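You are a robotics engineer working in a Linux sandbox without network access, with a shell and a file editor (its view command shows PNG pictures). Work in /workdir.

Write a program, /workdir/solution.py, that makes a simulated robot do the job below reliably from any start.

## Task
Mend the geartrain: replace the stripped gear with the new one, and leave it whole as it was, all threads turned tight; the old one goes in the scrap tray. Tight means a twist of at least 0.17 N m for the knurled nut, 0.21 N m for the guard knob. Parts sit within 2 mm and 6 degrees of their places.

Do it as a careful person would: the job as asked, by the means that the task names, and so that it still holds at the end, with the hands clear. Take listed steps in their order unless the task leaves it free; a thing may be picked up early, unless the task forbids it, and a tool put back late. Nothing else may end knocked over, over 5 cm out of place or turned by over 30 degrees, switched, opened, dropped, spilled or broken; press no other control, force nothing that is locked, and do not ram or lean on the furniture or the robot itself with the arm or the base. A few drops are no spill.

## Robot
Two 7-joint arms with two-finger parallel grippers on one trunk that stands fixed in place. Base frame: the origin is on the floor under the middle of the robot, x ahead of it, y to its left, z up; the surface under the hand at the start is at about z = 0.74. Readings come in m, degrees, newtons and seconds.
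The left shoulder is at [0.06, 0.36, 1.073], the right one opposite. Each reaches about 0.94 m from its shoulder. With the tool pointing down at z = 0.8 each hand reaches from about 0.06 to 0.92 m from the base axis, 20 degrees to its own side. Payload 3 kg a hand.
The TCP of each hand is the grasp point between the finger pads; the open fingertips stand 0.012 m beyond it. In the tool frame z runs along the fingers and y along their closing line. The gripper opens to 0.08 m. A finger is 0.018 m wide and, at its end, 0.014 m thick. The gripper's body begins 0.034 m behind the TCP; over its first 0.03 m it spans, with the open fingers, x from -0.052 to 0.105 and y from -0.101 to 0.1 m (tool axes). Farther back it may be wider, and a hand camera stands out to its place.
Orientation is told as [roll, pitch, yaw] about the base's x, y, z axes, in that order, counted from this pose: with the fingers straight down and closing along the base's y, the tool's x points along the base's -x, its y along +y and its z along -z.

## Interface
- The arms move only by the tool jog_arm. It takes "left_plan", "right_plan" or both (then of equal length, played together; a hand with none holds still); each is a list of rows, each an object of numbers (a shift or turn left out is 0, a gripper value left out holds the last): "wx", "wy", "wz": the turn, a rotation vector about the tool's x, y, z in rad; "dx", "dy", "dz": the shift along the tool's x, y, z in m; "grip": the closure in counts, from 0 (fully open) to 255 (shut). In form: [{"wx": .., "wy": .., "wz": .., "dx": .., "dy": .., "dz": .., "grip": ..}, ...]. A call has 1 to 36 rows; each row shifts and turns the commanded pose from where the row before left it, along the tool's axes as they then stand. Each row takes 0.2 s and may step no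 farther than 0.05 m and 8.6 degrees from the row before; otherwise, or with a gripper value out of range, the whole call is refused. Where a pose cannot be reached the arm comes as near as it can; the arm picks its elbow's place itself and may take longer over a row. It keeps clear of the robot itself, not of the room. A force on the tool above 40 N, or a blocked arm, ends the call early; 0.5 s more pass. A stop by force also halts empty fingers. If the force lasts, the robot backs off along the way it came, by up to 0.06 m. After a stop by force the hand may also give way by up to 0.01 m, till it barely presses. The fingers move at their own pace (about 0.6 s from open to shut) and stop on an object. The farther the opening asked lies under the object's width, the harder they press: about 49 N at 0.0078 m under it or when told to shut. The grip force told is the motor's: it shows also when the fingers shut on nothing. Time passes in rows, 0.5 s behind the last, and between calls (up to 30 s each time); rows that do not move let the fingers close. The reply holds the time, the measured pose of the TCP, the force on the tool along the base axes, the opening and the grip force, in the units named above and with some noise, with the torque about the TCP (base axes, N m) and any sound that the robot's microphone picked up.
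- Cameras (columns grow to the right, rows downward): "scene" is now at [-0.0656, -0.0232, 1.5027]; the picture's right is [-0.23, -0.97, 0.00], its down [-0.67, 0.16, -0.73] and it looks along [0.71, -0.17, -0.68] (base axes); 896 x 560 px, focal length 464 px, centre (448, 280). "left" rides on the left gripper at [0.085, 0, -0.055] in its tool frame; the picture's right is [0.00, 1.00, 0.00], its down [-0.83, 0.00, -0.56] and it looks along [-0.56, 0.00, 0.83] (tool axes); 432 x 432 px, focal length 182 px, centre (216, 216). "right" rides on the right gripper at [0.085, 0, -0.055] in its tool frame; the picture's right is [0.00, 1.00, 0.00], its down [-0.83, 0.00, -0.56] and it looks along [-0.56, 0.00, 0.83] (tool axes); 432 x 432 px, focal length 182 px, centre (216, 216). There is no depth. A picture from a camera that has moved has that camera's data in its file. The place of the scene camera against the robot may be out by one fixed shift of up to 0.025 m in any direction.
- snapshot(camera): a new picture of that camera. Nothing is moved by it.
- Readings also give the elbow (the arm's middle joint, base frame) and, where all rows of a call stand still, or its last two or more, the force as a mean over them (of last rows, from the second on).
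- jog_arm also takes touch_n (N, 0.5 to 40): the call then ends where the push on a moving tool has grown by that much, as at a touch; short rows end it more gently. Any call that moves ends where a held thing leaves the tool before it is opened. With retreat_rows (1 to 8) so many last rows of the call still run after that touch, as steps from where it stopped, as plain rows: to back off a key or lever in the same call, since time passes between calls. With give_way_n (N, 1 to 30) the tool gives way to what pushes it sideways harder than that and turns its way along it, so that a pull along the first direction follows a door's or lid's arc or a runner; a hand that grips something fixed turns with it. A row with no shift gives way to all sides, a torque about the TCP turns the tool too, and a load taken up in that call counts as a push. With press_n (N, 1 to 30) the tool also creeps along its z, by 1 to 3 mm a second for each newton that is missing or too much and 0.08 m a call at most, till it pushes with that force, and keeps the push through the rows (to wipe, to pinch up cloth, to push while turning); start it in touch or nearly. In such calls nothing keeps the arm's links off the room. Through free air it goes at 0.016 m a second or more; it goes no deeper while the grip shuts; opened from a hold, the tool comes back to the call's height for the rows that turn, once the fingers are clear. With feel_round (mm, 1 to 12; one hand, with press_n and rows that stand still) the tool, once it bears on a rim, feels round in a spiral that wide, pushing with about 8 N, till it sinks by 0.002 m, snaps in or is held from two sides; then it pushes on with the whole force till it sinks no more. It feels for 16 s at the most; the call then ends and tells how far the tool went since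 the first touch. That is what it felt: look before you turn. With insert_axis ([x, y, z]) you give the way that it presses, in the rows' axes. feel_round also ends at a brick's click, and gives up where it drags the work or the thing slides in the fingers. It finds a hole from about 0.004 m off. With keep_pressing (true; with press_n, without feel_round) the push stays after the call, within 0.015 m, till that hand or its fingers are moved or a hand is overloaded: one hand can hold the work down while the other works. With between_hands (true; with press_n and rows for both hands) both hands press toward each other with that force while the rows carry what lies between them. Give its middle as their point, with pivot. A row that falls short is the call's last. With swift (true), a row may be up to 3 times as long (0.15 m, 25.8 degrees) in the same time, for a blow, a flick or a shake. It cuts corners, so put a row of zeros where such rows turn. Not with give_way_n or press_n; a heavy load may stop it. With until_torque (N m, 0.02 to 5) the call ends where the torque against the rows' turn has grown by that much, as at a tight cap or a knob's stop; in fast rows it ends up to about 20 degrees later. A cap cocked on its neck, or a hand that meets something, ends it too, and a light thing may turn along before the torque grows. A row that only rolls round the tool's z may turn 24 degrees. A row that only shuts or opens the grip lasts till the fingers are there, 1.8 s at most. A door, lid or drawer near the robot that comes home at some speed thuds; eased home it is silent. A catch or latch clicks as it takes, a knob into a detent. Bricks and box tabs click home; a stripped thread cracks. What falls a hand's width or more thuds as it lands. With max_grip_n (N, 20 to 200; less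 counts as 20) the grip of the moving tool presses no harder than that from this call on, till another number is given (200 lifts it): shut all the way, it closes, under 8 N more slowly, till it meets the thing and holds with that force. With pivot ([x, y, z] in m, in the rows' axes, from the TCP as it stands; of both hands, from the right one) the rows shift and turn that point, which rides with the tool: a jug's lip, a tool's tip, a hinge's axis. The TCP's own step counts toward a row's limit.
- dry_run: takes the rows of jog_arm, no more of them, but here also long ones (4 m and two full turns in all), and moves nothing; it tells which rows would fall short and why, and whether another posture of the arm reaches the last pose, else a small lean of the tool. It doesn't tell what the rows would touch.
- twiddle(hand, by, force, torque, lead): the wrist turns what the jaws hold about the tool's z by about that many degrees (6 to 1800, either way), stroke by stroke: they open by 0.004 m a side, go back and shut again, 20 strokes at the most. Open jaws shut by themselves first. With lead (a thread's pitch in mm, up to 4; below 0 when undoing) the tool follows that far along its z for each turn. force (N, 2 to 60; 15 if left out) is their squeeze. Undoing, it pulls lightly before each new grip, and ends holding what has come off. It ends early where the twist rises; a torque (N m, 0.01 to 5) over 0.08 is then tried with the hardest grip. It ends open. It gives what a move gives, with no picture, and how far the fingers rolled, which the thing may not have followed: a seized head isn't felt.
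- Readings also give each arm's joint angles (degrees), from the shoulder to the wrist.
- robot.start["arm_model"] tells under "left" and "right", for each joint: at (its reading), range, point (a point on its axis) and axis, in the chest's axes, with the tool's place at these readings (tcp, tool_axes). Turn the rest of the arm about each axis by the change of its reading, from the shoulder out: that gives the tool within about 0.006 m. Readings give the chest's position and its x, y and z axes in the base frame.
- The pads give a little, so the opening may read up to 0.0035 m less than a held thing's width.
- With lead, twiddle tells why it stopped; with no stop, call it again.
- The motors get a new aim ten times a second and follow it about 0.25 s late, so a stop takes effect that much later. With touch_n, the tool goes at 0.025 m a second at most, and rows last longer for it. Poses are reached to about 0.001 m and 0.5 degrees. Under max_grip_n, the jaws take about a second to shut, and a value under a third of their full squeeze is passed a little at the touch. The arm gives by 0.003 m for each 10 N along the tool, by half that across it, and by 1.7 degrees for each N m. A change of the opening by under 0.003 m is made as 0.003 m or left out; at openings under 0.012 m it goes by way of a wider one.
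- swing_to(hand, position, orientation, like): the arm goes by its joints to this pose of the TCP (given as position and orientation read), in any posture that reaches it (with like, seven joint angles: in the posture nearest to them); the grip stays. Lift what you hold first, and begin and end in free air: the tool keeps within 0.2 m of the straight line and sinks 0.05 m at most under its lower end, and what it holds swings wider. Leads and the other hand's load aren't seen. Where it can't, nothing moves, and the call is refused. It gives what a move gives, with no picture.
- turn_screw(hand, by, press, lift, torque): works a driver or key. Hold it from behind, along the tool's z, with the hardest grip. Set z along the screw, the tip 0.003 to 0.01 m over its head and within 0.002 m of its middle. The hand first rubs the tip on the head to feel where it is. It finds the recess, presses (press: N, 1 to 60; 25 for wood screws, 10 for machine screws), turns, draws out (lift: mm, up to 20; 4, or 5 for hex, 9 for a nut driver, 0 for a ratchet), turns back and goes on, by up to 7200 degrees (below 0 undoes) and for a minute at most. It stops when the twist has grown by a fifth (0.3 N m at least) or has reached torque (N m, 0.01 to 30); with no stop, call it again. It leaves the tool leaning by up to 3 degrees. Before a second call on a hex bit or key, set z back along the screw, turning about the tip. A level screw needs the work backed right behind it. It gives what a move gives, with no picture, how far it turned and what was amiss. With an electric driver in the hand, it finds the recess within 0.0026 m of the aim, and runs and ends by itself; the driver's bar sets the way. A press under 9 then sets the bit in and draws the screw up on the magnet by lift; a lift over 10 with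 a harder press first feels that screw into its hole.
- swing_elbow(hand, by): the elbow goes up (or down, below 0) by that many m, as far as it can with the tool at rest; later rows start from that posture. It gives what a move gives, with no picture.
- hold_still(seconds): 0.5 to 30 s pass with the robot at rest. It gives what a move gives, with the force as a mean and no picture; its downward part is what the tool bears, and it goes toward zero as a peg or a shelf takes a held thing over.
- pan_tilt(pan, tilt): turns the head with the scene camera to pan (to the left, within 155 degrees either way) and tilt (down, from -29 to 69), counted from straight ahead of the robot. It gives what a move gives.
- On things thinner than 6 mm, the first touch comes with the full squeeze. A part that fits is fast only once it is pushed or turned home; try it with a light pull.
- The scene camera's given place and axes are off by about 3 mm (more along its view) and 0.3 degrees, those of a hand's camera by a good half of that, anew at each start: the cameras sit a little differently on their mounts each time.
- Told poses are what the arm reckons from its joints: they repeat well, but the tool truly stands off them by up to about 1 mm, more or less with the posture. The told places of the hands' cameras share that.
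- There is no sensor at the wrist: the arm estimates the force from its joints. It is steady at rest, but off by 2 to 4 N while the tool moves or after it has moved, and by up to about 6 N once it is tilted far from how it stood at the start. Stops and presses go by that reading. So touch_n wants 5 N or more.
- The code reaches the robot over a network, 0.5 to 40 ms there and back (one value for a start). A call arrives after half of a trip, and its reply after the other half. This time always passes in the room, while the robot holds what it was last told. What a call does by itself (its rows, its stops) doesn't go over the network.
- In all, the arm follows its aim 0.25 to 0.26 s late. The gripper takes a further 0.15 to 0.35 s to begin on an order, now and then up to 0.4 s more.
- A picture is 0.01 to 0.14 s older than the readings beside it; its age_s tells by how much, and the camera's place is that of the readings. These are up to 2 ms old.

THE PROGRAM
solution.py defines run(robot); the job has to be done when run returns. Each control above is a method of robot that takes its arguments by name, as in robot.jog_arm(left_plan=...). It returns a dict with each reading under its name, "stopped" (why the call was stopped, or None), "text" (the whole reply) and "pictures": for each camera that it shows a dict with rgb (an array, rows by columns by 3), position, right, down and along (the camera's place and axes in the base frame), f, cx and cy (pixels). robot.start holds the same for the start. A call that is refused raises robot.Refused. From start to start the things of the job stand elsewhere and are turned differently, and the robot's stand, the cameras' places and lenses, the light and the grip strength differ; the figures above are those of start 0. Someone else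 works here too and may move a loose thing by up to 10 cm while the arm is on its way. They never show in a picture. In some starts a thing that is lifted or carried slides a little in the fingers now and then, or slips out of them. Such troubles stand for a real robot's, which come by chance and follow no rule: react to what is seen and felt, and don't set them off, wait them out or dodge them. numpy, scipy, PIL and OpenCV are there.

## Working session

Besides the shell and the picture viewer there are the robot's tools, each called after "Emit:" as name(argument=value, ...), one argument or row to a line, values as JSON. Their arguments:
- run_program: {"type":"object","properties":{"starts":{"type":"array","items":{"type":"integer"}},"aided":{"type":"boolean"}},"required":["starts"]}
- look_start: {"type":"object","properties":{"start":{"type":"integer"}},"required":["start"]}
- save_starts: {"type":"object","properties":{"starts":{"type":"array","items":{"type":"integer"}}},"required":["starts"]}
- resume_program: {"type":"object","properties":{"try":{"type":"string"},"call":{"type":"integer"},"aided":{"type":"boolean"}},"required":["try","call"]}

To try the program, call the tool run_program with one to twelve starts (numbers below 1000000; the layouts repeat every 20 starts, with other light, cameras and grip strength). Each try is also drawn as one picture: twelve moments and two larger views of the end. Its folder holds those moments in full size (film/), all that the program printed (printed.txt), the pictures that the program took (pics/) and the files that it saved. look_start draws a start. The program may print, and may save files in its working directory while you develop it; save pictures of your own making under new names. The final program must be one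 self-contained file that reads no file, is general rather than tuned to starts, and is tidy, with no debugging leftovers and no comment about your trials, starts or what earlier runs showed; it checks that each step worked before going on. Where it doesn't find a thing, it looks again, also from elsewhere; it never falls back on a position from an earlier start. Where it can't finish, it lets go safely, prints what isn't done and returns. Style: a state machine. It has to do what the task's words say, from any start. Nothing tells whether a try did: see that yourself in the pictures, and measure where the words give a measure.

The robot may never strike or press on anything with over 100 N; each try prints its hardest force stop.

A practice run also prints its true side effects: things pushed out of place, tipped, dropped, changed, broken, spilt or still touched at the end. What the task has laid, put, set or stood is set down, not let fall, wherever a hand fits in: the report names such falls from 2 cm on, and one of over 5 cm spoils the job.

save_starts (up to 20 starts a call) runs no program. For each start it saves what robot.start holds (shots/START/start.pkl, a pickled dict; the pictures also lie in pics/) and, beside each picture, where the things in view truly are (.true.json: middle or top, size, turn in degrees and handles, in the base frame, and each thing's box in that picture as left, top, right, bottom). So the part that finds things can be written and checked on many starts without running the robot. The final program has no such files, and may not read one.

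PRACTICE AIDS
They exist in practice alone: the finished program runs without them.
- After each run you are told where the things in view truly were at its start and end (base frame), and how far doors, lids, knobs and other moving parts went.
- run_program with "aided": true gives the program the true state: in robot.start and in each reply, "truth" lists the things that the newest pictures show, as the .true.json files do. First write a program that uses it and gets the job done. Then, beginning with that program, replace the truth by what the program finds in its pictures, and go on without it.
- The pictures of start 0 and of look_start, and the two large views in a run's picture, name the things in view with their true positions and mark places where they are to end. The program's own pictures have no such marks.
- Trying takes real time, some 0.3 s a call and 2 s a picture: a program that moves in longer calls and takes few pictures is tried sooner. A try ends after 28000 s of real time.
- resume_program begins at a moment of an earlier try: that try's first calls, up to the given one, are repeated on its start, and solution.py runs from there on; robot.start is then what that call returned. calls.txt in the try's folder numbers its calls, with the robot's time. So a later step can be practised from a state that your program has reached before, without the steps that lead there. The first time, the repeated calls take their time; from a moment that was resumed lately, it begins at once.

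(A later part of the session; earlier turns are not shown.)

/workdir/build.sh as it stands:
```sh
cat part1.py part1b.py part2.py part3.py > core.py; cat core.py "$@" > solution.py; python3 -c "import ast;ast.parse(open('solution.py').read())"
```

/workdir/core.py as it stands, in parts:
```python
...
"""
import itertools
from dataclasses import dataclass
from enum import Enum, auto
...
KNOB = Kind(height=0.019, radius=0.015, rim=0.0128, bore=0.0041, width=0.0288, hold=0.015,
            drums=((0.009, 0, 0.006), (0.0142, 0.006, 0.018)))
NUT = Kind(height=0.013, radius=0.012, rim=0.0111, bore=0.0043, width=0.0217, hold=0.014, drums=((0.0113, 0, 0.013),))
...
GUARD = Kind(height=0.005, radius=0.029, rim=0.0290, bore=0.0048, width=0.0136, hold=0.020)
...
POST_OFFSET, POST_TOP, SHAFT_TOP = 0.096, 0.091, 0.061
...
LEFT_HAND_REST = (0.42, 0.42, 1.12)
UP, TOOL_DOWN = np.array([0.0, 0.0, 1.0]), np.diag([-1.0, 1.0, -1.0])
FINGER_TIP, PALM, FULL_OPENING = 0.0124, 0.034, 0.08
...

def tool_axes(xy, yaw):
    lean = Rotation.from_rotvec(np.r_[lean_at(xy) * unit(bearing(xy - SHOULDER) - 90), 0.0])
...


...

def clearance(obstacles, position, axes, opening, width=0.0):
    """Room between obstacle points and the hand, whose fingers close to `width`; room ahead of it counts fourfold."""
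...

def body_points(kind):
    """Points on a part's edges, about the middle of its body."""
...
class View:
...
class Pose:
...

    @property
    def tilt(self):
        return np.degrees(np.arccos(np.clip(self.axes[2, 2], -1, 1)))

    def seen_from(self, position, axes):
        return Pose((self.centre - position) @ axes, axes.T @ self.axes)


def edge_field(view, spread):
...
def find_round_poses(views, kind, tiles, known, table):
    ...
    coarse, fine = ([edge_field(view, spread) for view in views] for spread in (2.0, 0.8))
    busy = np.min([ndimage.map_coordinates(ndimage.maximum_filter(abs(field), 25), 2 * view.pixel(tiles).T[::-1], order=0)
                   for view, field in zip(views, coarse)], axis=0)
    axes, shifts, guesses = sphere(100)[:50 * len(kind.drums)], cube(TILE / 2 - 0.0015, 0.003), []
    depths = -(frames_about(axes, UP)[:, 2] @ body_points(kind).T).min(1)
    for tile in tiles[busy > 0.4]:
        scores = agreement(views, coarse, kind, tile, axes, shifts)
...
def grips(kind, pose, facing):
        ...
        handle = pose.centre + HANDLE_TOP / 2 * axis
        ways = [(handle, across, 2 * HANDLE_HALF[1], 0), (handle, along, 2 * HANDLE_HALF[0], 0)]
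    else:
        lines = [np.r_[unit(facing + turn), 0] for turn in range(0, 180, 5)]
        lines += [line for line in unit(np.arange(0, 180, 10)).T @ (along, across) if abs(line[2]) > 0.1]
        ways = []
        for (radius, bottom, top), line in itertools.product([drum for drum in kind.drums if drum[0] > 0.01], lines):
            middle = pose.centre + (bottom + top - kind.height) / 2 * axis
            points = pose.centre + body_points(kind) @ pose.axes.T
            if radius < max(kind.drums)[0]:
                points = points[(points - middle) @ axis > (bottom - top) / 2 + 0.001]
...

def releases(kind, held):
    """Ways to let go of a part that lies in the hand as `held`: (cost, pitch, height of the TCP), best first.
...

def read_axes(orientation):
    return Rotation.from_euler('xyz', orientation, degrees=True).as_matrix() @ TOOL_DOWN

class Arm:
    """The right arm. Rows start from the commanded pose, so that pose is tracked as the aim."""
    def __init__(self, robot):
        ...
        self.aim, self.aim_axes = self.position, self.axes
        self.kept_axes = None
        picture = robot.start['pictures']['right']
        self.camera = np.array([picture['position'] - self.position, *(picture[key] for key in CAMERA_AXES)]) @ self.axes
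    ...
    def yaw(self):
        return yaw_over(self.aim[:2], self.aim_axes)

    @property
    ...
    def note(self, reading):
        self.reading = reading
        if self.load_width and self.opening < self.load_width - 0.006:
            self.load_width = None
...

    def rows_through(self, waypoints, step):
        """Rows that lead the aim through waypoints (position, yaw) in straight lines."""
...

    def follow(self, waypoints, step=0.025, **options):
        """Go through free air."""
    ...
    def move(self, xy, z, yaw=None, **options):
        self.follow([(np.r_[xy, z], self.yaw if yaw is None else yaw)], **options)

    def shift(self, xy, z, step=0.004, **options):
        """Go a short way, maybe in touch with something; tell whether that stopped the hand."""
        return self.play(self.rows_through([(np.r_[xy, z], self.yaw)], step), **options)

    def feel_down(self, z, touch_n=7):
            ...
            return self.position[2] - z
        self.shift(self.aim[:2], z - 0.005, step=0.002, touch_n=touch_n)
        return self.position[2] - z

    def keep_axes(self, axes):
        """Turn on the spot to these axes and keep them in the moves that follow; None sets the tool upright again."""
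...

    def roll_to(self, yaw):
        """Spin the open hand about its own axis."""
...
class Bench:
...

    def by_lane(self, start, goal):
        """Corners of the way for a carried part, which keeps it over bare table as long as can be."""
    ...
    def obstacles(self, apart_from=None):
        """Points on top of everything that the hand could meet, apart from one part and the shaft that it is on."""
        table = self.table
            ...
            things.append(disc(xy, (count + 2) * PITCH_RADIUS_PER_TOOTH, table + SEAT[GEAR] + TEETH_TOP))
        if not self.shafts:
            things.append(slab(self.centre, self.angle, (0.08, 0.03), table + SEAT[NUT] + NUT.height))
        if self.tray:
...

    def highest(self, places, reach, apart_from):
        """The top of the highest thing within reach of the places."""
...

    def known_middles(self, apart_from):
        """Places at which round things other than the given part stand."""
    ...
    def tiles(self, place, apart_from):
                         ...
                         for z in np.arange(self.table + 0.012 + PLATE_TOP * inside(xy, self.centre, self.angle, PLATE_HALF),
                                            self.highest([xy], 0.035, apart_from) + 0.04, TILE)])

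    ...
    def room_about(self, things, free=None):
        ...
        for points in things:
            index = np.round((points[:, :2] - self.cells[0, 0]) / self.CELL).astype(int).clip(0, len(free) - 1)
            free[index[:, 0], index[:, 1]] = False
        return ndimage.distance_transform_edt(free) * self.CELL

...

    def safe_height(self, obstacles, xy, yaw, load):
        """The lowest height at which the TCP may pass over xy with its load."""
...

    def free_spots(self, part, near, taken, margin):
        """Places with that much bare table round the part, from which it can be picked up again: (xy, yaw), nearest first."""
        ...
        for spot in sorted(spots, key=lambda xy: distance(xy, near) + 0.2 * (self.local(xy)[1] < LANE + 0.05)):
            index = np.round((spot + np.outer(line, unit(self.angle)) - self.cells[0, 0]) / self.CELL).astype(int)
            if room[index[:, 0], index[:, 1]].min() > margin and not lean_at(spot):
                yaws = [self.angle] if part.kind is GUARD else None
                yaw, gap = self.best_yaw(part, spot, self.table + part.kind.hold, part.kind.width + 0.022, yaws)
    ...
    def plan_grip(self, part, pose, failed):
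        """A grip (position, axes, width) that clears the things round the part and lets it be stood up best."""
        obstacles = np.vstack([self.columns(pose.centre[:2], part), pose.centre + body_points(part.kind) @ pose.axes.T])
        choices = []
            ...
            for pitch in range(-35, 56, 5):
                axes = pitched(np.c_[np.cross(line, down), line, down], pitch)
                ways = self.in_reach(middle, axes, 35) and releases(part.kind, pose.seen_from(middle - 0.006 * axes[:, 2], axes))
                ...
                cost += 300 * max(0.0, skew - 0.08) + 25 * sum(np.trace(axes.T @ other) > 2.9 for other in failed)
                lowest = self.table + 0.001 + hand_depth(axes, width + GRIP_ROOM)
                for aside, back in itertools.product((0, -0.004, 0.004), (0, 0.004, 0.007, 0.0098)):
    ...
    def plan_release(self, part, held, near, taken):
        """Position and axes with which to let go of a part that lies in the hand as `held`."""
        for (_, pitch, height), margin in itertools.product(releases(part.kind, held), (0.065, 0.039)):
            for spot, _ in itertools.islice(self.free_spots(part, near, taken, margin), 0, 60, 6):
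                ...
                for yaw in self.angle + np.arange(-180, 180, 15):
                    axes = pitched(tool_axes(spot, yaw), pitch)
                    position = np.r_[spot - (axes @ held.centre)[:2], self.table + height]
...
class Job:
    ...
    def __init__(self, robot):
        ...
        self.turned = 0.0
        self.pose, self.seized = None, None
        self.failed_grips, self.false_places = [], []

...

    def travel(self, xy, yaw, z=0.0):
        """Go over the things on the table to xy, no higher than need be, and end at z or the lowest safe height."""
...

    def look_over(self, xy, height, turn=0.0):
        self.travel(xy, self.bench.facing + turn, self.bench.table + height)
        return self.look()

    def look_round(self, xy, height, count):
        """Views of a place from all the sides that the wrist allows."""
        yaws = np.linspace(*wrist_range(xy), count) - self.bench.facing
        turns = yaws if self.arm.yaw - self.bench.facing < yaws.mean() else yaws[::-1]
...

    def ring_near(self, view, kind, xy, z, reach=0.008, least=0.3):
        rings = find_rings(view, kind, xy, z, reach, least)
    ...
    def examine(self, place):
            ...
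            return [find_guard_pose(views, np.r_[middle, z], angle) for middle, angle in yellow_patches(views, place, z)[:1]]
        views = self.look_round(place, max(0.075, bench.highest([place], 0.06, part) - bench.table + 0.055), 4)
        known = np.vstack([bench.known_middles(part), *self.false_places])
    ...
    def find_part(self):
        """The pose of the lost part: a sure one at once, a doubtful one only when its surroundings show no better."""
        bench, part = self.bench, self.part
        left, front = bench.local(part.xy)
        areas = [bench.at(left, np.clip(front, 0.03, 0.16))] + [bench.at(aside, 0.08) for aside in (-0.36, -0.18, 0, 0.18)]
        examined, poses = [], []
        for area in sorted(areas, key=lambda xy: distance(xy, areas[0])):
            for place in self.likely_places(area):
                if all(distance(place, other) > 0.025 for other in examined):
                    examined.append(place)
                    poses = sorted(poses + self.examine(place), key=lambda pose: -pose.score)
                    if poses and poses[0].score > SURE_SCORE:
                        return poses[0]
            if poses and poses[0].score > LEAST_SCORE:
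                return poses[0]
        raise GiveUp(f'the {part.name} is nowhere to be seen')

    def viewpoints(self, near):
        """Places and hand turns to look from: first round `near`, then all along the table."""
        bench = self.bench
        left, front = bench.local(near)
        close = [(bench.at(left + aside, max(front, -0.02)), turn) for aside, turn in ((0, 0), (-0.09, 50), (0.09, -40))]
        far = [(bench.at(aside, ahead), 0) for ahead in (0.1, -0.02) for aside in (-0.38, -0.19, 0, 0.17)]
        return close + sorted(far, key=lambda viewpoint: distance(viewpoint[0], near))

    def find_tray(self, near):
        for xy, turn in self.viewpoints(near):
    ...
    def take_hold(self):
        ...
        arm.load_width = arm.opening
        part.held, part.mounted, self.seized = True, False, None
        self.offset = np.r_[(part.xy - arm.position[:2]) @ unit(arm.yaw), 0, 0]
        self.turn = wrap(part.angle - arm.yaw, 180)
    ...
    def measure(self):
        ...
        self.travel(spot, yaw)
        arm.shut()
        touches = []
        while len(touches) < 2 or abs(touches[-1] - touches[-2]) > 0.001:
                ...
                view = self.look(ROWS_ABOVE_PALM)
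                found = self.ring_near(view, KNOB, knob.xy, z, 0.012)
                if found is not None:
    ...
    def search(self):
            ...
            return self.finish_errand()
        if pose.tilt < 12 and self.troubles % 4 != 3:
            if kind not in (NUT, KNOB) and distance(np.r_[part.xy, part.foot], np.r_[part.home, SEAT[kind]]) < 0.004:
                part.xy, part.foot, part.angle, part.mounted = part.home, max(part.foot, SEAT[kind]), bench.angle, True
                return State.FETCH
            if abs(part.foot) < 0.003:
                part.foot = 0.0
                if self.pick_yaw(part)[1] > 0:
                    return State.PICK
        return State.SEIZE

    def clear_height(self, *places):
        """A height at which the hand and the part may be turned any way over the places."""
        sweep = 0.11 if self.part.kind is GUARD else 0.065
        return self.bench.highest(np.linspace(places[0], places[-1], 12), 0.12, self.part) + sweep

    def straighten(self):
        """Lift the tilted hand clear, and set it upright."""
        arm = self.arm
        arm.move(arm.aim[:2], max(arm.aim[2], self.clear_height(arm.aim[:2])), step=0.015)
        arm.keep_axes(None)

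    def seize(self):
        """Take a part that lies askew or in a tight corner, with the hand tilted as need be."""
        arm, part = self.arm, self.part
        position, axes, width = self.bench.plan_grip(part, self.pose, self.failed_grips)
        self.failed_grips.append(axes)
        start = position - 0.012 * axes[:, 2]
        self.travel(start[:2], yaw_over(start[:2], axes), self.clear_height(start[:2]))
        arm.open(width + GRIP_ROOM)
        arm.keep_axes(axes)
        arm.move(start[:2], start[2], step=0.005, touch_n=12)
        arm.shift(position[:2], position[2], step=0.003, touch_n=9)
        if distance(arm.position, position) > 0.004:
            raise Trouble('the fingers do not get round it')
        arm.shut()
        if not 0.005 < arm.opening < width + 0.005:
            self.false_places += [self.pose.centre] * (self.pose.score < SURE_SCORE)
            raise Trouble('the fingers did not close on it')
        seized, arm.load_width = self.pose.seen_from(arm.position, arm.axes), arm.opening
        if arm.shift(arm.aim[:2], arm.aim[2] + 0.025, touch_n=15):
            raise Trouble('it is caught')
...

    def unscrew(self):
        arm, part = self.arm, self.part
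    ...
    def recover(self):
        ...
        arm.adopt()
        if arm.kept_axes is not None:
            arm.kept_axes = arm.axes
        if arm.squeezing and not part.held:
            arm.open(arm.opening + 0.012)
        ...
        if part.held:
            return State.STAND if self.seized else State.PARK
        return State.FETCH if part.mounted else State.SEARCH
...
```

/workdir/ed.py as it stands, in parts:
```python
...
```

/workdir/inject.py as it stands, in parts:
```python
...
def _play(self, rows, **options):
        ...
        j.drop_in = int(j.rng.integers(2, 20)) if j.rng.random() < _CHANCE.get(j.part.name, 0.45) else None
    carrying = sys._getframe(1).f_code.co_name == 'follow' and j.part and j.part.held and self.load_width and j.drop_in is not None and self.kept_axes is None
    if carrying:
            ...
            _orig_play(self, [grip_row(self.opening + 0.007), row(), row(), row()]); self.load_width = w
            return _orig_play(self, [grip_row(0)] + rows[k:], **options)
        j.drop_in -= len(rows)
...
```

```bash
cd /workdir && mkdir -p bak2 && cp part*.py bak2/ && python3 - <<'E'
from ed import F
f=F('part1.py')
f.between("def tool_axes(xy, yaw):", "def clearance(", '''def leaning(xy):
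    return Rotation.from_rotvec(np.r_[lean_at(xy) * unit(bearing(xy - SHOULDER) - 90), 0.0]).as_matrix()


def read_axes(orientation):
    return Rotation.from_euler('xyz', orientation, degrees=True).as_matrix() @ TOOL_DOWN


def tool_axes(xy, yaw, slant=UPRIGHT):
    """The tool's axes over a place; `slant` is its roll and pitch."""
    return leaning(xy) @ read_axes((*slant, yaw))


def attitude(xy, axes):
    """The yaw and the slant that give these axes over a place."""
    *slant, yaw = Rotation.from_matrix(leaning(xy).T @ axes @ TOOL_DOWN).as_euler('xyz', degrees=True)
    middle = np.mean(wrist_range(xy))
    return middle + wrap(yaw - middle), tuple(slant) if np.hypot(*slant) > 3 else UPRIGHT


def wrist_strain(xy, axes):
    """How far a pose turns the wrist beyond its easy range."""
    yaw = attitude(xy, axes)[0]
    return abs(yaw - np.clip(yaw, *wrist_range(xy)))


@functools.cache
def hand_body():
    """Points under the gripper's body, with a margin, and round the wrist, in the tool's axes."""
    palm = slab((0.0265, 0), 0, (0.0785, 0.101), 0.004 - PALM)
    return np.vstack([palm] + [disc((0, 0), 0.06, -back) for back in np.linspace(0.08, WRIST_LENGTH, 6)])


def hand_points(opening):
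    tips = itertools.product((-0.009, 0.009), np.outer((-1, 1), opening / 2 + np.array([0, 0.014])).flat, [FINGER_TIP])
    return np.vstack([*tips, hand_body()])


def depth_below(points, axes):
    """How far points of a frame reach below its origin, for one set of axes or several."""
    return -(axes[..., 2, :] @ points.T).min(-1)


''')
f.sub("import itertools\n", "import functools\nimport itertools\n")
f.sub("UP, TOOL_DOWN = np.array([0.0, 0.0, 1.0]), np.diag([-1.0, 1.0, -1.0])", "UP, TOOL_DOWN, UPRIGHT = np.array([0.0, 0.0, 1.0]), np.diag([-1.0, 1.0, -1.0]), (0.0, 0.0)")
f.sub("def body_points(kind):", "@functools.cache\ndef body_points(kind):")
f.save()

f=F('part1b.py')
f.sub('''    def seen_from(self, position, axes):''', '''    @property
    def flat(self):
        return abs(self.tilt - 90) > 78

    def points(self, kind):
        return self.centre + body_points(kind) @ self.axes.T

    def seen_from(self, position, axes):''')
f.sub("    depths = -(frames_about(axes, UP)[:, 2] @ body_points(kind).T).min(1)\n", "    depths = depth_below(body_points(kind), frames_about(axes, UP))\n")
f.sub('''    busy = np.min([ndimage.map_coordinates(ndimage.maximum_filter(abs(field), 25), 2 * view.pixel(tiles).T[::-1], order=0)
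                   for view, field in zip(views, coarse)], axis=0)
''','''    busy = np.sort([ndimage.map_coordinates(ndimage.maximum_filter(abs(field), 25), 2 * view.pixel(tiles).T[::-1], order=0)
                    for view, field in zip(views, coarse)], axis=0)[1]
''')
f.sub('''        ways = [(handle, across, 2 * HANDLE_HALF[1], 0), (handle, along, 2 * HANDLE_HALF[0], 0)]
''','''        ways = [(handle, across, 2 * HANDLE_HALF[1], 0), (handle, along, 2 * HANDLE_HALF[0], 0)]
        if abs(axis[2]) < 0.82:
            upper_edge = pose.centre + np.sign(across[2]) * (GUARD_HALF[1] - 0.004) * across
            rise = np.clip(axis[2], -0.42, 0.42)
            ways.append((upper_edge, np.r_[normalised(axis[:2]) * np.sqrt(1 - rise ** 2), rise], 0.014, 0.1))
''')
f.sub("            points = pose.centre + body_points(kind) @ pose.axes.T\n", "            points = pose.points(kind)\n")
f.between("def releases(kind, held):", None, '''@functools.cache
def release_slants():
    """Slants of the tool, its axes at each, and how far the shut hand then reaches below its TCP."""
    slants = np.array(list(itertools.product(range(-30, 31, 10), range(-35, 61, 5))), float)
    axes = read_axes(np.c_[slants, np.zeros(len(slants))])
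    return slants, axes, depth_below(hand_points(0.0), axes)


def releases(kind, held):
    """Ways to let go of a part that lies in the hand as `held`: (cost, slant, height of the TCP), best first.

    The part is to end upright or near enough to settle so; the hand's body limits how low a slanted hand can go.
    """
    slants, axes, hand_depths = release_slants()
    tilts = np.degrees(np.arccos(np.clip(axes[:, 2] @ held.axes[:, 2], -1, 1)))
    depths = depth_below(held.points(kind), axes)
    falls = np.maximum(0.0, hand_depths + 0.001 - depths)
    costs = np.maximum(tilts - 25, 0) + 0.3 * tilts + 600 * falls + abs(slants) @ (0.4, 0.05)
    return [(costs[k], slants[k], depths[k] + falls[k]) for k in np.argsort(costs)[:30] if falls[k] < 0.012]
''')
f.save()

f=F('part2.py')
f.between("def read_axes(orientation):", "class Arm:", "")
f.sub("        self.kept_axes = None\n", "")
f.sub('''        return yaw_over(self.aim[:2], self.aim_axes)
''','''        return attitude(self.aim[:2], self.aim_axes)[0]

    @property
    def slant(self):
        return attitude(self.aim[:2], self.aim_axes)[1]
''')
f.between("    def rows_through(self, waypoints, step):", "    def follow(", '''    def waypoint(self, xy, z, yaw=None):
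        return np.r_[xy, z, self.yaw if yaw is None else yaw, self.slant]

    def rows_through(self, waypoints, step):
        """Rows that lead the aim through waypoints (x, y, z, yaw, roll, pitch) in straight lines."""
        rows, position, axes = [], self.aim, self.aim_axes
        for start, goal in itertools.pairwise([self.waypoint(position[:2], position[2]), *waypoints]):
            count = int(max(distance(start[:3], goal[:3]) / step, distance(start[3:], goal[3:]) / 8)) + 1
            for point in np.linspace(start, goal, count + 1)[1:]:
                turn = Rotation.from_matrix(axes.T @ tool_axes(point[:2], point[3], point[4:])).as_rotvec()
                pieces = int(np.degrees(np.linalg.norm(turn)) / 8.4) + 1
                for _ in range(pieces):
                    rows.append(row((point[:3] - position) @ axes / pieces, turn / pieces))
                    axes = axes @ Rotation.from_rotvec(turn / pieces).as_matrix()
                position = point[:3]
        return rows

''')
f.sub("self.follow([(np.r_[xy, z], self.yaw if yaw is None else yaw)], **options)", "self.follow([self.waypoint(xy, z, yaw)], **options)")
f.sub("self.rows_through([(np.r_[xy, z], self.yaw)], step)", "self.rows_through([self.waypoint(xy, z)], step)")
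f.sub("self.shift(self.aim[:2], z - 0.005, step=0.002, touch_n=touch_n)", "self.shift(self.aim[:2], z - 0.005, step=0.0012, touch_n=touch_n)")
f.between("    def keep_axes(self, axes):", "    def roll_to(", "")
f.sub('''    def by_lane(self, start, goal):''','''    def index(self, xy):
        """The cells in which places lie."""
        steps = np.round((xy - self.cells[0, 0]) / self.CELL).astype(int).clip(0, len(self.cells) - 1)
        return steps[..., 0], steps[..., 1]

    def by_lane(self, start, goal):''')
f.sub('''        if not self.shafts:
''','''        things += [disc(part.home, 0.007, table + SHAFT_TOP) for part in self.parts if part.kind is NUT]
        if not self.shafts:
''')
f.sub('''"""Points on top of everything that the hand could meet, apart from one part and the shaft that it is on."""''','''"""Points on top of everything that the hand could meet, apart from one part."""''')
f.between("    def highest(self, places, reach, apart_from):", "    def known_middles(", '''    def highest(self, xy, reach, apart_from):
        """The top of the highest thing within reach of a place."""
        obstacles = self.obstacles(apart_from)
        return np.max(obstacles[np.linalg.norm(obstacles[:, :2] - xy, axis=1) < reach, 2], initial=self.table)

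    def safe_heights(self, places, axes, points):
        """For each place and its tool axes, the lowest height at which points that ride on the tool clear everything."""
        tops, obstacles = np.full(self.bare.shape, self.table + TRAY_TOP), self.obstacles()
        np.maximum.at(tops, self.index(obstacles[:, :2]), obstacles[:, 2])
        tops = ndimage.maximum_filter(tops, 17)
        swept = points @ np.transpose(axes, (0, 2, 1))
        return (tops[self.index(swept[..., :2] + places[:, None])] - swept[..., 2]).max(1) + 0.009

    def turning_place(self, xy):
        """A place at or before xy over which the hand can turn without meeting the tall things behind the geartrain."""
        tall = self.clutter[self.clutter[:, 2] > 0.04, :2]
        while np.any(np.linalg.norm(tall - xy, axis=1) < 0.15):
            xy = xy - 0.01 * unit(self.facing)
        return xy

''')
f.sub("self.highest([xy], 0.035, apart_from)", "self.highest(xy, 0.035, apart_from)")
f.sub('''            index = np.round((points[:, :2] - self.cells[0, 0]) / self.CELL).astype(int).clip(0, len(free) - 1)
            free[index[:, 0], index[:, 1]] = False
''','''            free[self.index(points[:, :2])] = False
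''')
f.between("    def safe_height(self, obstacles, xy, yaw, load):", "    def free_spots(", "")
f.sub('''            index = np.round((spot + np.outer(line, unit(self.angle)) - self.cells[0, 0]) / self.CELL).astype(int)
            if room[index[:, 0], index[:, 1]].min() > margin and not lean_at(spot):
''','''            if room[self.index(spot + np.outer(line, unit(self.angle)))].min() > margin and not lean_at(spot):
''')
f.sub("pose.centre + body_points(part.kind) @ pose.axes.T])", "pose.points(part.kind)])")
f.sub("axes = pitched(np.c_[np.cross(line, down), line, down], pitch)", "axes = np.c_[np.cross(line, down), line, down] @ Rotation.from_euler('y', pitch, degrees=True).as_matrix()")
f.sub("hand_depth(axes, width + GRIP_ROOM)", "depth_below(hand_points(width + GRIP_ROOM), axes)")
f.sub("for (_, pitch, height), margin in", "for (_, slant, height), margin in")
f.sub("axes = pitched(tool_axes(spot, yaw), pitch)", "axes = tool_axes(spot, yaw, slant)")
f.save()

f=F('part3.py')
f.sub("        self.pose, self.seized = None, None\n", "        self.pose, self.grasp, self.askew = None, None, False\n")
f.between("    def travel(self, xy, yaw, z=0.0):", "    def look_over(", '''    def travel(self, xy, yaw, z=0.0, slant=UPRIGHT):
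        """Go over the things on the table to xy, no higher than need be, and end at z or the lowest safe height."""
        arm, bench = self.arm, self.bench
        loaded = bool(self.part and self.part.held)
        corners = np.array(bench.by_lane(arm.aim[:2], xy) if loaded else [arm.aim[:2], xy])
        lengths = np.r_[0, np.linalg.norm(np.diff(corners, axis=0), axis=1).cumsum()]
        first, last = np.r_[arm.yaw, arm.slant], np.r_[yaw, slant]
        count = int(max(lengths[-1] / 0.015, distance(first, last) / 7.5)) + 2
        places = np.column_stack([np.interp(np.linspace(0, lengths[-1], count), lengths, axis) for axis in corners.T])
        turns = np.linspace(first, last, count)
        points = np.vstack([hand_points(arm.opening)] + ([self.grasp.points(self.part.kind)] if loaded else []))
        safe = bench.safe_heights(places, [tool_axes(place, turn[0], turn[1:]) for place, turn in zip(places, turns)], points)
        heights = np.maximum(ndimage.maximum_filter1d(safe, 3), 0 if loaded else np.linspace(arm.aim[2], z, count))
        heights = (heights - 0.012 * abs(np.subtract.outer(np.arange(count), np.arange(count)))).max(axis=1)
        heights[0] = max(heights[0], arm.aim[2])
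        arm.follow([*np.c_[places, heights, turns], np.r_[xy, max(z, safe[-1]), last]])

''')
f.sub('''        self.travel(xy, self.bench.facing + turn, self.bench.table + height)
''','''        self.travel(xy, np.clip(self.bench.facing + turn, *wrist_range(xy)), self.bench.table + height)
''')
f.between("        yaws = np.linspace(*wrist_range(xy), count)", "    def ring_near(", '''        bench = self.bench
        place = bench.turning_place(xy)
        yaws = np.linspace(*wrist_range(place), count)
        return [self.look_over(place - 0.02 * unit(yaw), height + distance(place, xy), yaw - bench.facing)
                for yaw in (yaws if self.arm.yaw < yaws.mean() else yaws[::-1])]

''')
f.sub("bench.highest([place], 0.06, part)", "bench.highest(place, 0.06, part)")
f.between('''        """The pose of the lost part: a sure one''', "    def viewpoints(", '''        """The pose of the lost part: a sure one at once, a doubtful one only when its surroundings show no better."""
        def merit(pose):
            return pose.score + 0.06 * pose.flat - 0.15 * distance(pose.centre[:2], part.xy)

        bench, part = self.bench, self.part
        left, front = bench.local(part.xy)
        areas = [bench.at(left, np.clip(front, 0.03, 0.16))] + [bench.at(aside, 0.08) for aside in (-0.36, -0.18, 0, 0.18)]
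        examined, poses = [], []
        for area in sorted(areas, key=lambda xy: distance(xy, areas[0])):
            for place in self.likely_places(area):
                if all(distance(place, other) > 0.025 for other in examined):
                    examined.append(place)
                    poses = sorted(poses + self.examine(place), key=merit, reverse=True)
                    if poses and merit(poses[0]) > SURE_SCORE:
                        return poses[0]
            if poses and merit(poses[0]) > LEAST_SCORE:
                return poses[0]
        raise GiveUp(f'the {part.name} is nowhere to be seen')

''')
f.sub('''        part.held, part.mounted, self.seized = True, False, None
''','''        part.held, part.mounted, self.askew = True, False, False
        self.grasp = part.pose(self.bench.table).seen_from(arm.position, arm.axes)
''')
f.sub("found = self.ring_near(view, KNOB, knob.xy, z, 0.012)", "found = self.ring_near(view, KNOB, knob.xy, z, 0.018)")
f.sub('''        arm.shut()
        touches = []''','''        arm.open(0.02)
        touches = []''')
f.between("        if pose.tilt < 12 and self.troubles % 4 != 3:", "    def unscrew(self):", '''        if pose.tilt < 12 and self.troubles % 4 != 3:
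            play = 0.007 if kind is GUARD else 0.003
            if kind not in (NUT, KNOB) and distance(part.xy, part.home) < 0.004 and abs(part.foot - SEAT[kind]) < play:
                part.xy, part.foot, part.angle, part.mounted = part.home, SEAT[kind], bench.angle, True
                return State.FETCH
            if abs(part.foot) < play:
                part.foot = 0.0
                if self.pick_yaw(part)[1] > 0.002:
                    return State.PICK
        return State.SEIZE

    def seize(self):
        """Take a part that lies askew or in a tight corner, with the hand slanted as need be."""
        arm, part = self.arm, self.part
        position, axes, width = self.bench.plan_grip(part, self.pose, self.failed_grips)
        self.failed_grips.append(axes)
        start = position - 0.025 * axes[:, 2]
        yaw, slant = attitude(position[:2], axes)
        arm.open(width + GRIP_ROOM)
        self.travel(start[:2], yaw, self.pose.points(part.kind)[:, 2].max() + 0.04, slant)
        arm.move(start[:2], start[2], step=0.005, touch_n=12)
        arm.shift(position[:2], position[2], step=0.003, touch_n=9)
        if distance(arm.position, position) > 0.004:
            raise Trouble('the fingers do not get round it')
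        arm.shut()
        if not 0.002 < arm.opening < width + 0.005:
            self.false_places += [self.pose.centre] * (self.pose.score < SURE_SCORE)
            raise Trouble('the fingers did not close on it')
        self.grasp, arm.load_width = self.pose.seen_from(arm.position, arm.axes), arm.opening
        if arm.shift(arm.aim[:2], arm.aim[2] + 0.025, touch_n=15):
            raise Trouble('it is caught')
        part.held = self.askew = True
        self.failed_grips.pop()
        return State.STAND

    def stand(self):
        """Set the seized part down on a roomy place, as upright as the hand allows, to be looked at anew."""
        arm, bench, part = self.arm, self.bench, self.part
        near = bench.at(bench.local(arm.aim[:2])[0], LANE + 0.06)
        position, axes = bench.plan_release(part, self.grasp, near, self.blocked_spots)
        spot, (yaw, slant) = position[:2], attitude(position[:2], axes)
        self.blocked_spots.append(disc(spot, 0.001, 0))
        self.travel(spot, yaw, slant=slant)
        self.blocked_spots.pop()
        for _ in range(3):
            if arm.feel_down(position[2] + 0.002, touch_n=9) < 0.003:
                break
        arm.open(arm.opening + 0.016)
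        arm.adopt()
        part.held, part.xy, part.foot = False, spot, 0.0
        arm.move(spot, arm.aim[2] + 0.06, step=0.01)
        self.count_trouble()
        return State.SEARCH

''')
f.sub('''        if arm.kept_axes is not None:
            arm.kept_axes = arm.axes
''','')
f.sub('''        if arm.kept_axes is not None:
            self.straighten()
''','')
f.sub("State.STAND if self.seized else State.PARK", "State.STAND if self.askew else State.PARK")
f.save()
f=F('part2.py')
f.sub("if self.load_width and self.opening < self.load_width - 0.006:", "if self.load_width and self.opening < max(self.load_width - 0.006, 0.001):")
f.save()
f=F('inject.py')
f.sub(" and self.kept_axes is None", " and not j.askew")
f.sub("return _orig_play(self, [grip_row(0)] + rows[k:], **options)", "return _orig_play(self, [grip_row(0)], **options)")
f.save()
E
sh build.sh; grep -n -E "pitched|yaw_over|hand_depth\b|kept_axes|keep_axes|seized|safe_height\b|clear_height|straighten" core.py; grep -n "self.travel(" core.py; cat w8.py
```

```text
1494:        """Set the seized part down on a roomy place, as upright as the hand allows, to be looked at anew."""
1162:        self.travel(xy, np.clip(self.bench.facing + turn, *wrist_range(xy)), self.bench.table + height)
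1366:        self.travel(spot, yaw)
1386:                self.travel(xy, yaw, height)
1421:            self.travel(rough, yaw, z + 0.032)
1477:        self.travel(start[:2], yaw, self.pose.points(part.kind)[:, 2].max() + 0.04, slant)
1500:        self.travel(spot, yaw, slant=slant)
1516:        self.travel(part.home, low, self.grip_height(part) + 0.03)
1546:        self.travel(part.xy, self.pick_yaw(part)[0], z + 0.05)
1556:                    self.travel(part.xy, yaw, z + 0.05)
1587:        self.travel(spot, yaw)
1612:            self.travel(xy, yaw, bench.table + 0.12)
1615:                self.travel(xy, yaw)
1653:        self.travel(xy, yaw)
from drops import *
from core import *
import time
from multiprocessing import Pool
cv2.setNumThreads(1)
K={'right knob':KNOB,'left knob':KNOB,'nut':NUT,'collar':COLLAR,'stripped gear':GEAR,'new gear':GEAR,'guard':GUARD}
KN={'guard knob':KNOB,'knurled nut':NUT,'thrust collar':COLLAR,'stripped gear':GEAR,'new gear':GEAR}
def setup(e,ds):
    m=np.load(f"runs/013_start{e['s']}/map.npz");c=m['centre']
    b=Bench([c-(0,.096),c+(0,.096)]);b.bare,b.seen,b.clutter=m['bare'],m['seen'],m['clutter'];b.table=ds[0]['table']
    T={}
    for d in ds:
        for t in d['truth']:
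            if 'centre' in t: T[(t['name'],tuple(t['centre']))]=t
    T=list(T.values());me=np.array(e['t']['centre'])
    tray=[t for t in T if t['name']=='scrap tray'];b.tray=(np.array(tray[0]['centre'][:2]),tray[0]['yaw']) if tray else (b.at(.26,0),90)
    if 'knob' not in e['name']: b.shafts=[(b.at(-.046,0),28),(b.at(.054,0),20)]
    for t in T:
        p=np.array(t['centre'])
        if distance(p,me)<.003: continue
        if t['name'] in KN and not any(distance(p[:2],b.at(u,0))<.004 for u in (-.046,.054)):
            k=KN[t['name']];b.parts.append(Part(t['name'],k,None,p[:2],p[2]-k.height/2-b.table,mounted=p[2]>.765))
        if t['name']=='gear guard': b.parts.append(Part('guard',GUARD,None,p[:2],p[2]-.0135-b.table,t['yaw'],mounted=p[2]>.8))
    part=Part(e['name'],K[e['name']],None,ds[0]['p'][:2],0.0,rusty='stri' in e['name']);b.parts.append(part)
    return b,part,me
def go(e):
    hs=[one(f) for f in e['high']];ds=[one(f) for f in e['close']];b,part,me=setup(e,hs+ds);kind=part.kind
    V=lambda L:[View(d['pic'],d['mount'],d['white'],262) for d in L];out=f"{e['s']} {e['name']} {(b.local(me[:2])*1e3).round().astype(int)} z{(me[2]-.74)*1e3:.0f} t{e['t']['tilt']}:"
    views=V(ds);place=np.array(ds[0]['part']['xy']);t0=time.time()
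    if kind is GUARD:
        S=[m for m,_ in yellow_patches(V(hs),part.xy,.77)];poses=[find_guard_pose(views,np.r_[m,.77],a) for m,a in yellow_patches(views,place,.77)[:1]]
    else:
        S=b.suspects(V(hs),part,part.xy)
        poses=[p for p in find_round_poses(views,kind,b.tiles(place,part),b.known_middles(part),b.table) if part.fits_pose(views,p)]
    hit=[k for k,s in enumerate(S) if abs(s-me[:2]).max()<.047]
    out+=f" sus {hit[0] if hit else '--'}/{len(S)}"
    if not poses: return out+' NONE'
    p=poses[0];ok=distance(p.centre+(.011*p.axes[:,2] if kind is GUARD else 0),me)<.004
    out+=f" {'ok' if ok else 'WRONG'} {p.score:.2f} t{p.tilt:.0f}"
    if not ok: return out
    t0=time.time()
    try:
        pos,ax,w=b.plan_grip(part,p,[]);held=p.seen_from(pos,ax)
        out+=f" grip p{np.degrees(np.arcsin(-ax[2,0])):.0f} r{np.degrees(np.arcsin(ax[2,1])):.0f} w{w*1e3:.0f} {time.time()-t0:.0f}s";t0=time.time();part.held=True
        pos,ax=b.plan_release(part,held,b.at(b.local(me[:2])[0],.14),[])
        out+=f" -> t{Pose(0,ax@held.axes).tilt:.0f} {time.time()-t0:.0f}s"
    except GiveUp as g: out+=' GIVEUP '+str(g)[-22:]
    return out
if __name__=='__main__':
    D=[e for e in drops() if (sys.argv[1:] or [''])[0] in e['name']]
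    with Pool(2) as p: print(*p.map(go,D,1),sep='\n')
```

```bash
cd /workdir && python3 - <<'E'
from ed import F
F('part3.py').sub("if not 0.002 < arm.opening < width + 0.005:", "if not (0.001 if part.kind is GUARD else 0.005) < arm.opening < width + 0.005:").save()
F('part2.py').sub("max(self.load_width - 0.006, 0.001)", "max(self.load_width - 0.006, 0.0006)").save()
F('w8.py').sub("Part(t['name'],k,None,","Part(t['name'],k,b.at(.008,0),").sub("Part(e['name'],K[e['name']],None,","Part(e['name'],K[e['name']],b.at(.008,0),").sub('''out+=f" -> t{Pose(0,ax@held.axes).tilt:.0f} {time.time()-t0:.0f}s"''','''out+=f" -> t{Pose(0,ax@held.axes).tilt:.0f} {np.round(attitude(pos[:2],ax)[1])} {time.time()-t0:.0f}s"''').save()
E
sh build.sh; export OMP_NUM_THREADS=1; time python3 w8.py 2>&1 | cut -c1-130
```

```text
0 right knob [-96 158] z15 t90: sus 0/10 ok 0.64 t90 grip p25 r0 w28 1s -> t20 [ 0. 45.] 0s
0 guard [ 0 94] z14 t0: sus 0/1 ok 0.70 t1 grip p0 r-0 w42 0s -> t1 [0. 0.] 0s
1 right knob [-98  62] z15 t90: sus 0/4 ok 0.57 t88 grip p25 r0 w29 1s -> t18 [ 0. 45.] 0s
1 left knob [87 88] z9 t0: sus 0/8 ok 0.62 t3 grip p0 r0 w29 0s -> t3 [0. 0.] 0s
1 nut [ 6 40] z22 t0: sus 0/11 ok 0.77 t2 grip p-25 r0 w23 1s -> t2 [ 0. 25.] 0s
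1 collar [ 6 28] z34 t4: sus 0/10 ok 0.76 t5 grip p30 r0 w24 1s -> t5 [ -0. -20.] 0s
1 stripped gear [10 71] z19 t19: sus 0/13 ok 0.56 t18 grip p0 r0 w52 1s -> t13 [0. 5.] 0s
1 new gear [20 43] z33 t29: sus 0/15 ok 0.57 t26 grip p25 r0 w25 2s -> t3 [0. 0.] 0s
1 guard [  7 131] z19 t11: sus 0/1 ok 0.76 t10 grip p5 r0 w42 0s -> t0 [0. 5.] 0s
2 right knob [-99  22] z90 t0: sus 0/6 ok 0.33 t7 grip p0 r0 w29 1s -> t3 [0. 5.] 0s
2 left knob [ 93 208] z9 t180: sus 1/6 ok 0.69 t176 grip p20 r0 w28 0s -> t96 [-0. 60.] 0s
2 nut [19 69] z11 t89: sus 0/9 ok 0.72 t88 grip p-10 r0 w23 1s -> t43 [-0. 55.] 0s
2 collar [ 6 39] z20 t0: sus 0/7 ok 0.77 t7 grip p5 r0 w25 2s -> t5 [0. 0.] 0s
2 stripped gear [ 5 39] z35 t0: sus 0/10 ok 0.54 t5 grip p-5 r0 w26 1s -> t0 [0. 0.] 0s
2 new gear [ 6 19] z65 t21: sus 0/10 ok 0.49 t23 grip p15 r0 w26 1s -> t2 [ 0. 10.] 0s
2 guard [-32 126] z14 t135: sus 0/1 ok 0.65 t138 grip p-23 r25 w14 0s -> t77 [-30. -35.] 0s
3 right knob [-60  99] z9 t180: sus 0/8 ok 0.70 t178 grip p20 r0 w28 0s -> t98 [ 0. 60.] 0s
3 left knob [91 33] z25 t0: sus 0/11 ok 0.50 t3 grip p30 r0 w29 2s -> t3 [  0. -25.] 0s
3 nut [ 0 85] z6 t0: sus 0/10 ok 0.86 t3 grip p0 r0 w23 0s -> t3 [0. 0.] 0s
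3 collar [ 4 34] z28 t53: sus 0/10 ok 0.68 t52 grip p10 r16 w24 1s -> t0 [-0. 40.] 0s
3 stripped gear [12 55] z29 t20: sus 0/14 ok 0.57 t18 grip p5 r-16 w52 2s -> t4 [0. 0.] 0s
3 new gear [-14  39] z37 t23: sus 0/14 ok 0.54 t25 grip p-0 r-12 w52 2s -> t7 [ 0. 15.] 0s
3 guard [-3 39] z72 t31: sus 0/1 ok 0.67 t28 grip p25 r0 w42 0s -> t2 [0. 5.] 0s
4 right knob [-96  25] z90 t0: sus 0/6 ok 0.27 t4 grip p0 r0 w29 0s -> t4 [0. 0.] 0s
4 left knob [103 123] z9 t180: sus 0/10 WRONG 0.23 t176
4 nut [30 72] z11 t89: sus 0/13 ok 0.65 t89 GIVEUP ngers cannot get at it
4 collar [ 8 39] z20 t0: sus 0/14 ok 0.80 t4 grip p10 r0 w24 1s -> t2 [ 0. -5.] 0s
4 stripped gear [-2 74] z11 t0: sus 0/16 ok 0.55 t3 grip p0 r0 w26 1s -> t2 [ 0. -5.] 0s
4 new gear [ 7 44] z35 t4: sus 0/15 ok 0.62 t3 grip p0 r0 w25 1s -> t3 [0. 0.] 0s
4 guard [ 17 109] z25 t26: sus 0/1 ok 0.87 t22 grip p20 r0 w42 0s -> t2 [0. 0.] 0s
6 left knob [ 95 122] z9 t180: sus 0/8 ok 0.69 t177 grip p20 r0 w29 0s -> t98 [ 0. 60.] 0s
6 nut [  7 131] z11 t90: sus 0/10 ok 0.68 t89 grip p0 r0 w14 1s -> t59 [-30.   0.] 0s
6 collar [81 77] z4 t180: sus 0/12 ok 0.76 t2 grip p0 r0 w24 0s -> t2 [0. 0.] 0s
6 stripped gear [19 36] z28 t6: sus 0/13 ok 0.59 t7 grip p5 r0 w26 2s -> t4 [0. 0.] 0s
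6 new gear [-10  79] z23 t29: sus 0/14 ok 0.44 t32 grip p25 r0 w26 1s -> t3 [0. 5.] 0s
6 guard [-5 66] z32 t139: sus 0/1 ok 0.79 t142 grip p-5 r-25 w14 0s -> t87 [30. -5.] 0s
8 right knob [-98  66] z15 t90: sus 0/5 ok 0.62 t87 grip p25 r0 w29 1s -> t17 [ 0. 45.] 0s
8 left knob [95 67] z9 t180: sus 0/8 ok 0.63 t176 grip p-40 r0 w29 0s -> t109 [ -0. -30.] 0s
8 nut [17 92] z6 t0: sus 0/12 ok 0.83 t2 grip p0 r0 w23 0s -> t2 [0. 0.] 0s
8 collar [ 9 40] z28 t90: sus 1/11 ok 0.60 t89 grip p-39 r-10 w24 1s -> t24 [ -0. -25.] 0s
8 stripped gear [-39 137] z16 t10: sus 1/13 ok 0.49 t11 grip p-5 r0 w26 1s -> t1 [ 0. -5.] 0s
12 right knob [-98  22] z89 t0: sus 0/4 WRONG 0.34 t60
12 nut [ 25 103] z6 t0: sus 0/9 ok 0.88 t2 grip p0 r0 w23 0s -> t2 [0. 0.] 0s
12 collar [49 92] z4 t0: sus 0/10 ok 0.71 t2 grip p10 r0 w24 0s -> t2 [  0. -10.] 0s
12 stripped gear [ 7 91] z11 t178: sus 0/14 ok 0.41 t173 grip p25 r0 w52 1s -> t89 [ 0. 60.] 0s
12 new gear [-3 57] z27 t155: sus 0/17 ok 0.34 t152 grip p-50 r0 w52 1s -> t67 [  0. -35.] 0s
12 guard [-1 56] z38 t10: sus 0/1 ok 0.53 t9 grip p15 r-0 w42 0s -> t1 [ 0. -5.] 0s
14 right knob [-101   63] z16 t137: sus 0/8 ok 0.52 t140 grip p25 r0 w31 1s -> t63 [-0. 60.] 0s
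14 left knob [ 98 165] z9 t0: sus 0/10 ok 0.68 t1 grip p0 r0 w28 0s -> t1 [0. 0.] 0s
14 nut [10 47] z22 t0: sus 0/13 ok 0.83 t2 grip p5 r0 w23 1s -> t2 [ 0. -5.] 0s
14 collar [ 9 94] z4 t180: sus 0/14 ok 0.68 t1 grip p0 r0 w24 0s -> t1 [0. 0.] 0s
14 stripped gear [10 60] z29 t5: sus 0/18 ok 0.42 t5 grip p10 r0 w52 1s -> t10 [ 0. -5.] 0s
14 new gear [ 2 26] z44 t90: sus 0/16 ok 0.37 t91 grip p-55 r0 w26 1s -> t6 [  0. -30.] 0s
14 guard [-1 57] z56 t93: sus 0/1 ok 0.56 t94 grip p35 r-0 w42 0s -> t4 [ 0. 55.] 0s
15 right knob [-87  98] z9 t0: sus 1/6 ok 0.69 t8 grip p0 r0 w28 1s -> t3 [ 0. -5.] 0s
15 left knob [95 86] z9 t180: sus 0/6 ok 0.71 t176 grip p20 r0 w28 0s -> t96 [ 0. 60.] 0s
15 nut [ 7 39] z22 t0: sus 0/15 ok 0.81 t5 grip p-25 r0 w23 1s -> t2 [ 0. 20.] 0s
15 collar [ 7 41] z33 t0: sus 0/14 ok 0.80 t2 grip p-40 r0 w24 1s -> t2 [ 0. 40.] 0s
15 stripped gear [ 28 119] z11 t180: sus 1/18 ok 0.49 t177 grip p25 r0 w52 1s -> t94 [ 0. 60.] 0s
15 new gear [ 8 23] z46 t61: sus 2/17 ok 0.39 t61 grip p-55 r0 w26 1s -> t1 [ 0. -5.] 0s
15 guard [ 0 72] z35 t4: sus 0/1 ok 0.75 t4 grip p5 r4 w42 0s -> t2 [ 0. -5.] 0s
16 right knob [-117  154] z9 t180: sus 1/9 ok 0.68 t175 grip p20 r0 w29 0s -> t95 [-0. 60.] 0s
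16 left knob [104  25] z31 t90: sus 1/12 ok 0.51 t87 grip p-45 r0 w30 2s -> t75 [ 0. 60.] 0s
16 nut [ 5 89] z6 t0: sus 0/10 ok 0.87 t2 grip p0 r0 w23 0s -> t2 [0. 0.] 0s
16 collar [10 65] z4 t180: sus 0/16 ok 0.81 t2 grip p5 r0 w24 0s -> t2 [ 0. -5.] 0s
16 stripped gear [10 82] z23 t8: sus 0/15 ok 0.49 t8 grip p0 r0 w52 1s -> t8 [0. 0.] 0s
16 new gear [30 57] z24 t160: sus 0/17 ok 0.49 t159 grip p30 r0 w52 1s -> t69 [ 0. 60.] 0s
16 guard [-16  81] z48 t19: sus 0/1 ok 0.77 t17 grip p10 r-7 w16 0s -> t0 [0. 5.] 0s
18 left knob [ 76 213] z9 t180: sus 2/8 ok 0.66 t179 grip p20 r0 w28 0s -> t100 [-0. 60.] 0s
18 nut [-152   80] z11 t89: sus 1/10 ok 0.72 t87 grip p15 r0 w23 0s -> t27 [ 0. 45.] 0s
18 collar [ 5 38] z28 t90: sus 0/11 ok 0.57 t89 grip p-14 r-20 w24 1s -> t49 [-0. 55.] 0s
real	2m55.768s
user	5m17.606s
sys	0m27.220s
```

```bash
cd /workdir && python3 - <<'E'
from ed import F
F('part1b.py').sub('''    costs = np.maximum(tilts - 25, 0) + 0.3 * tilts + 600 * falls + abs(slants) @ (0.4, 0.05)
''','''    heights = depths + falls + axes[:, 2] @ held.centre
    costs = np.maximum(tilts - 25, 0) + 0.3 * tilts + 600 * heights + abs(slants) @ (0.4, 0.05)
''').save()
E
cat > edge.py <<'E'

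# ======================= INJECTED DROPS AT THE TRAIN'S EDGE =======================
_orig_play = Arm.play
def _play(self, rows, **options):
    j = self.robot.job
    if not hasattr(j, 'rng'):
        j.rng = np.random.default_rng(int(self.robot.start['pictures']['right']['rgb'].sum()) + _SEED); j.planned = None; j.drop_at = None
    if j.part and j.planned != len(j.errands):
        j.planned = len(j.errands)
        j.drop_at = None
        if j.part.kind is GUARD: j.drop_at = j.rng.uniform(0.03, 0.055)
        elif j.rng.random() < 0.4: j.drop_at = j.rng.uniform(0.0, 0.06)
    if sys._getframe(2).f_code.co_name == 'travel' and j.part and j.part.held and self.load_width and j.drop_at is not None and not j.askew:
        p, ax, vs = self.aim, self.aim_axes, []
        for step in rows:
            p = p + ax @ [step['dx'], step['dy'], step['dz']]; ax = ax @ Rotation.from_rotvec([step['wx'], step['wy'], step['wz']]).as_matrix(); vs.append(j.bench.local(p[:2]))
        miss = [np.hypot(v[1] - j.drop_at, max(0, abs(v[0]) - 0.11)) for v in vs]; k = int(np.argmin(miss)) + 1
        if min(miss) < 0.012:
            j.drop_at, w = None, self.load_width
            _orig_play(self, rows[:k]); self.load_width = None
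            log('DROP', j.part.name, 'local', (j.bench.local(self.position[:2]) * 1e3).round().tolist(), 'z', round((self.position[2] - 0.74) * 1e3))
            _orig_play(self, [grip_row(self.opening + 0.007), row(), row(), row()]); self.load_width = w
            return _orig_play(self, [grip_row(0)], **options)
    return _orig_play(self, rows, **options)
Arm.play = _play
_SEED = 0
E
sh build.sh dev.py edge.py
```

```text
(no output)
```

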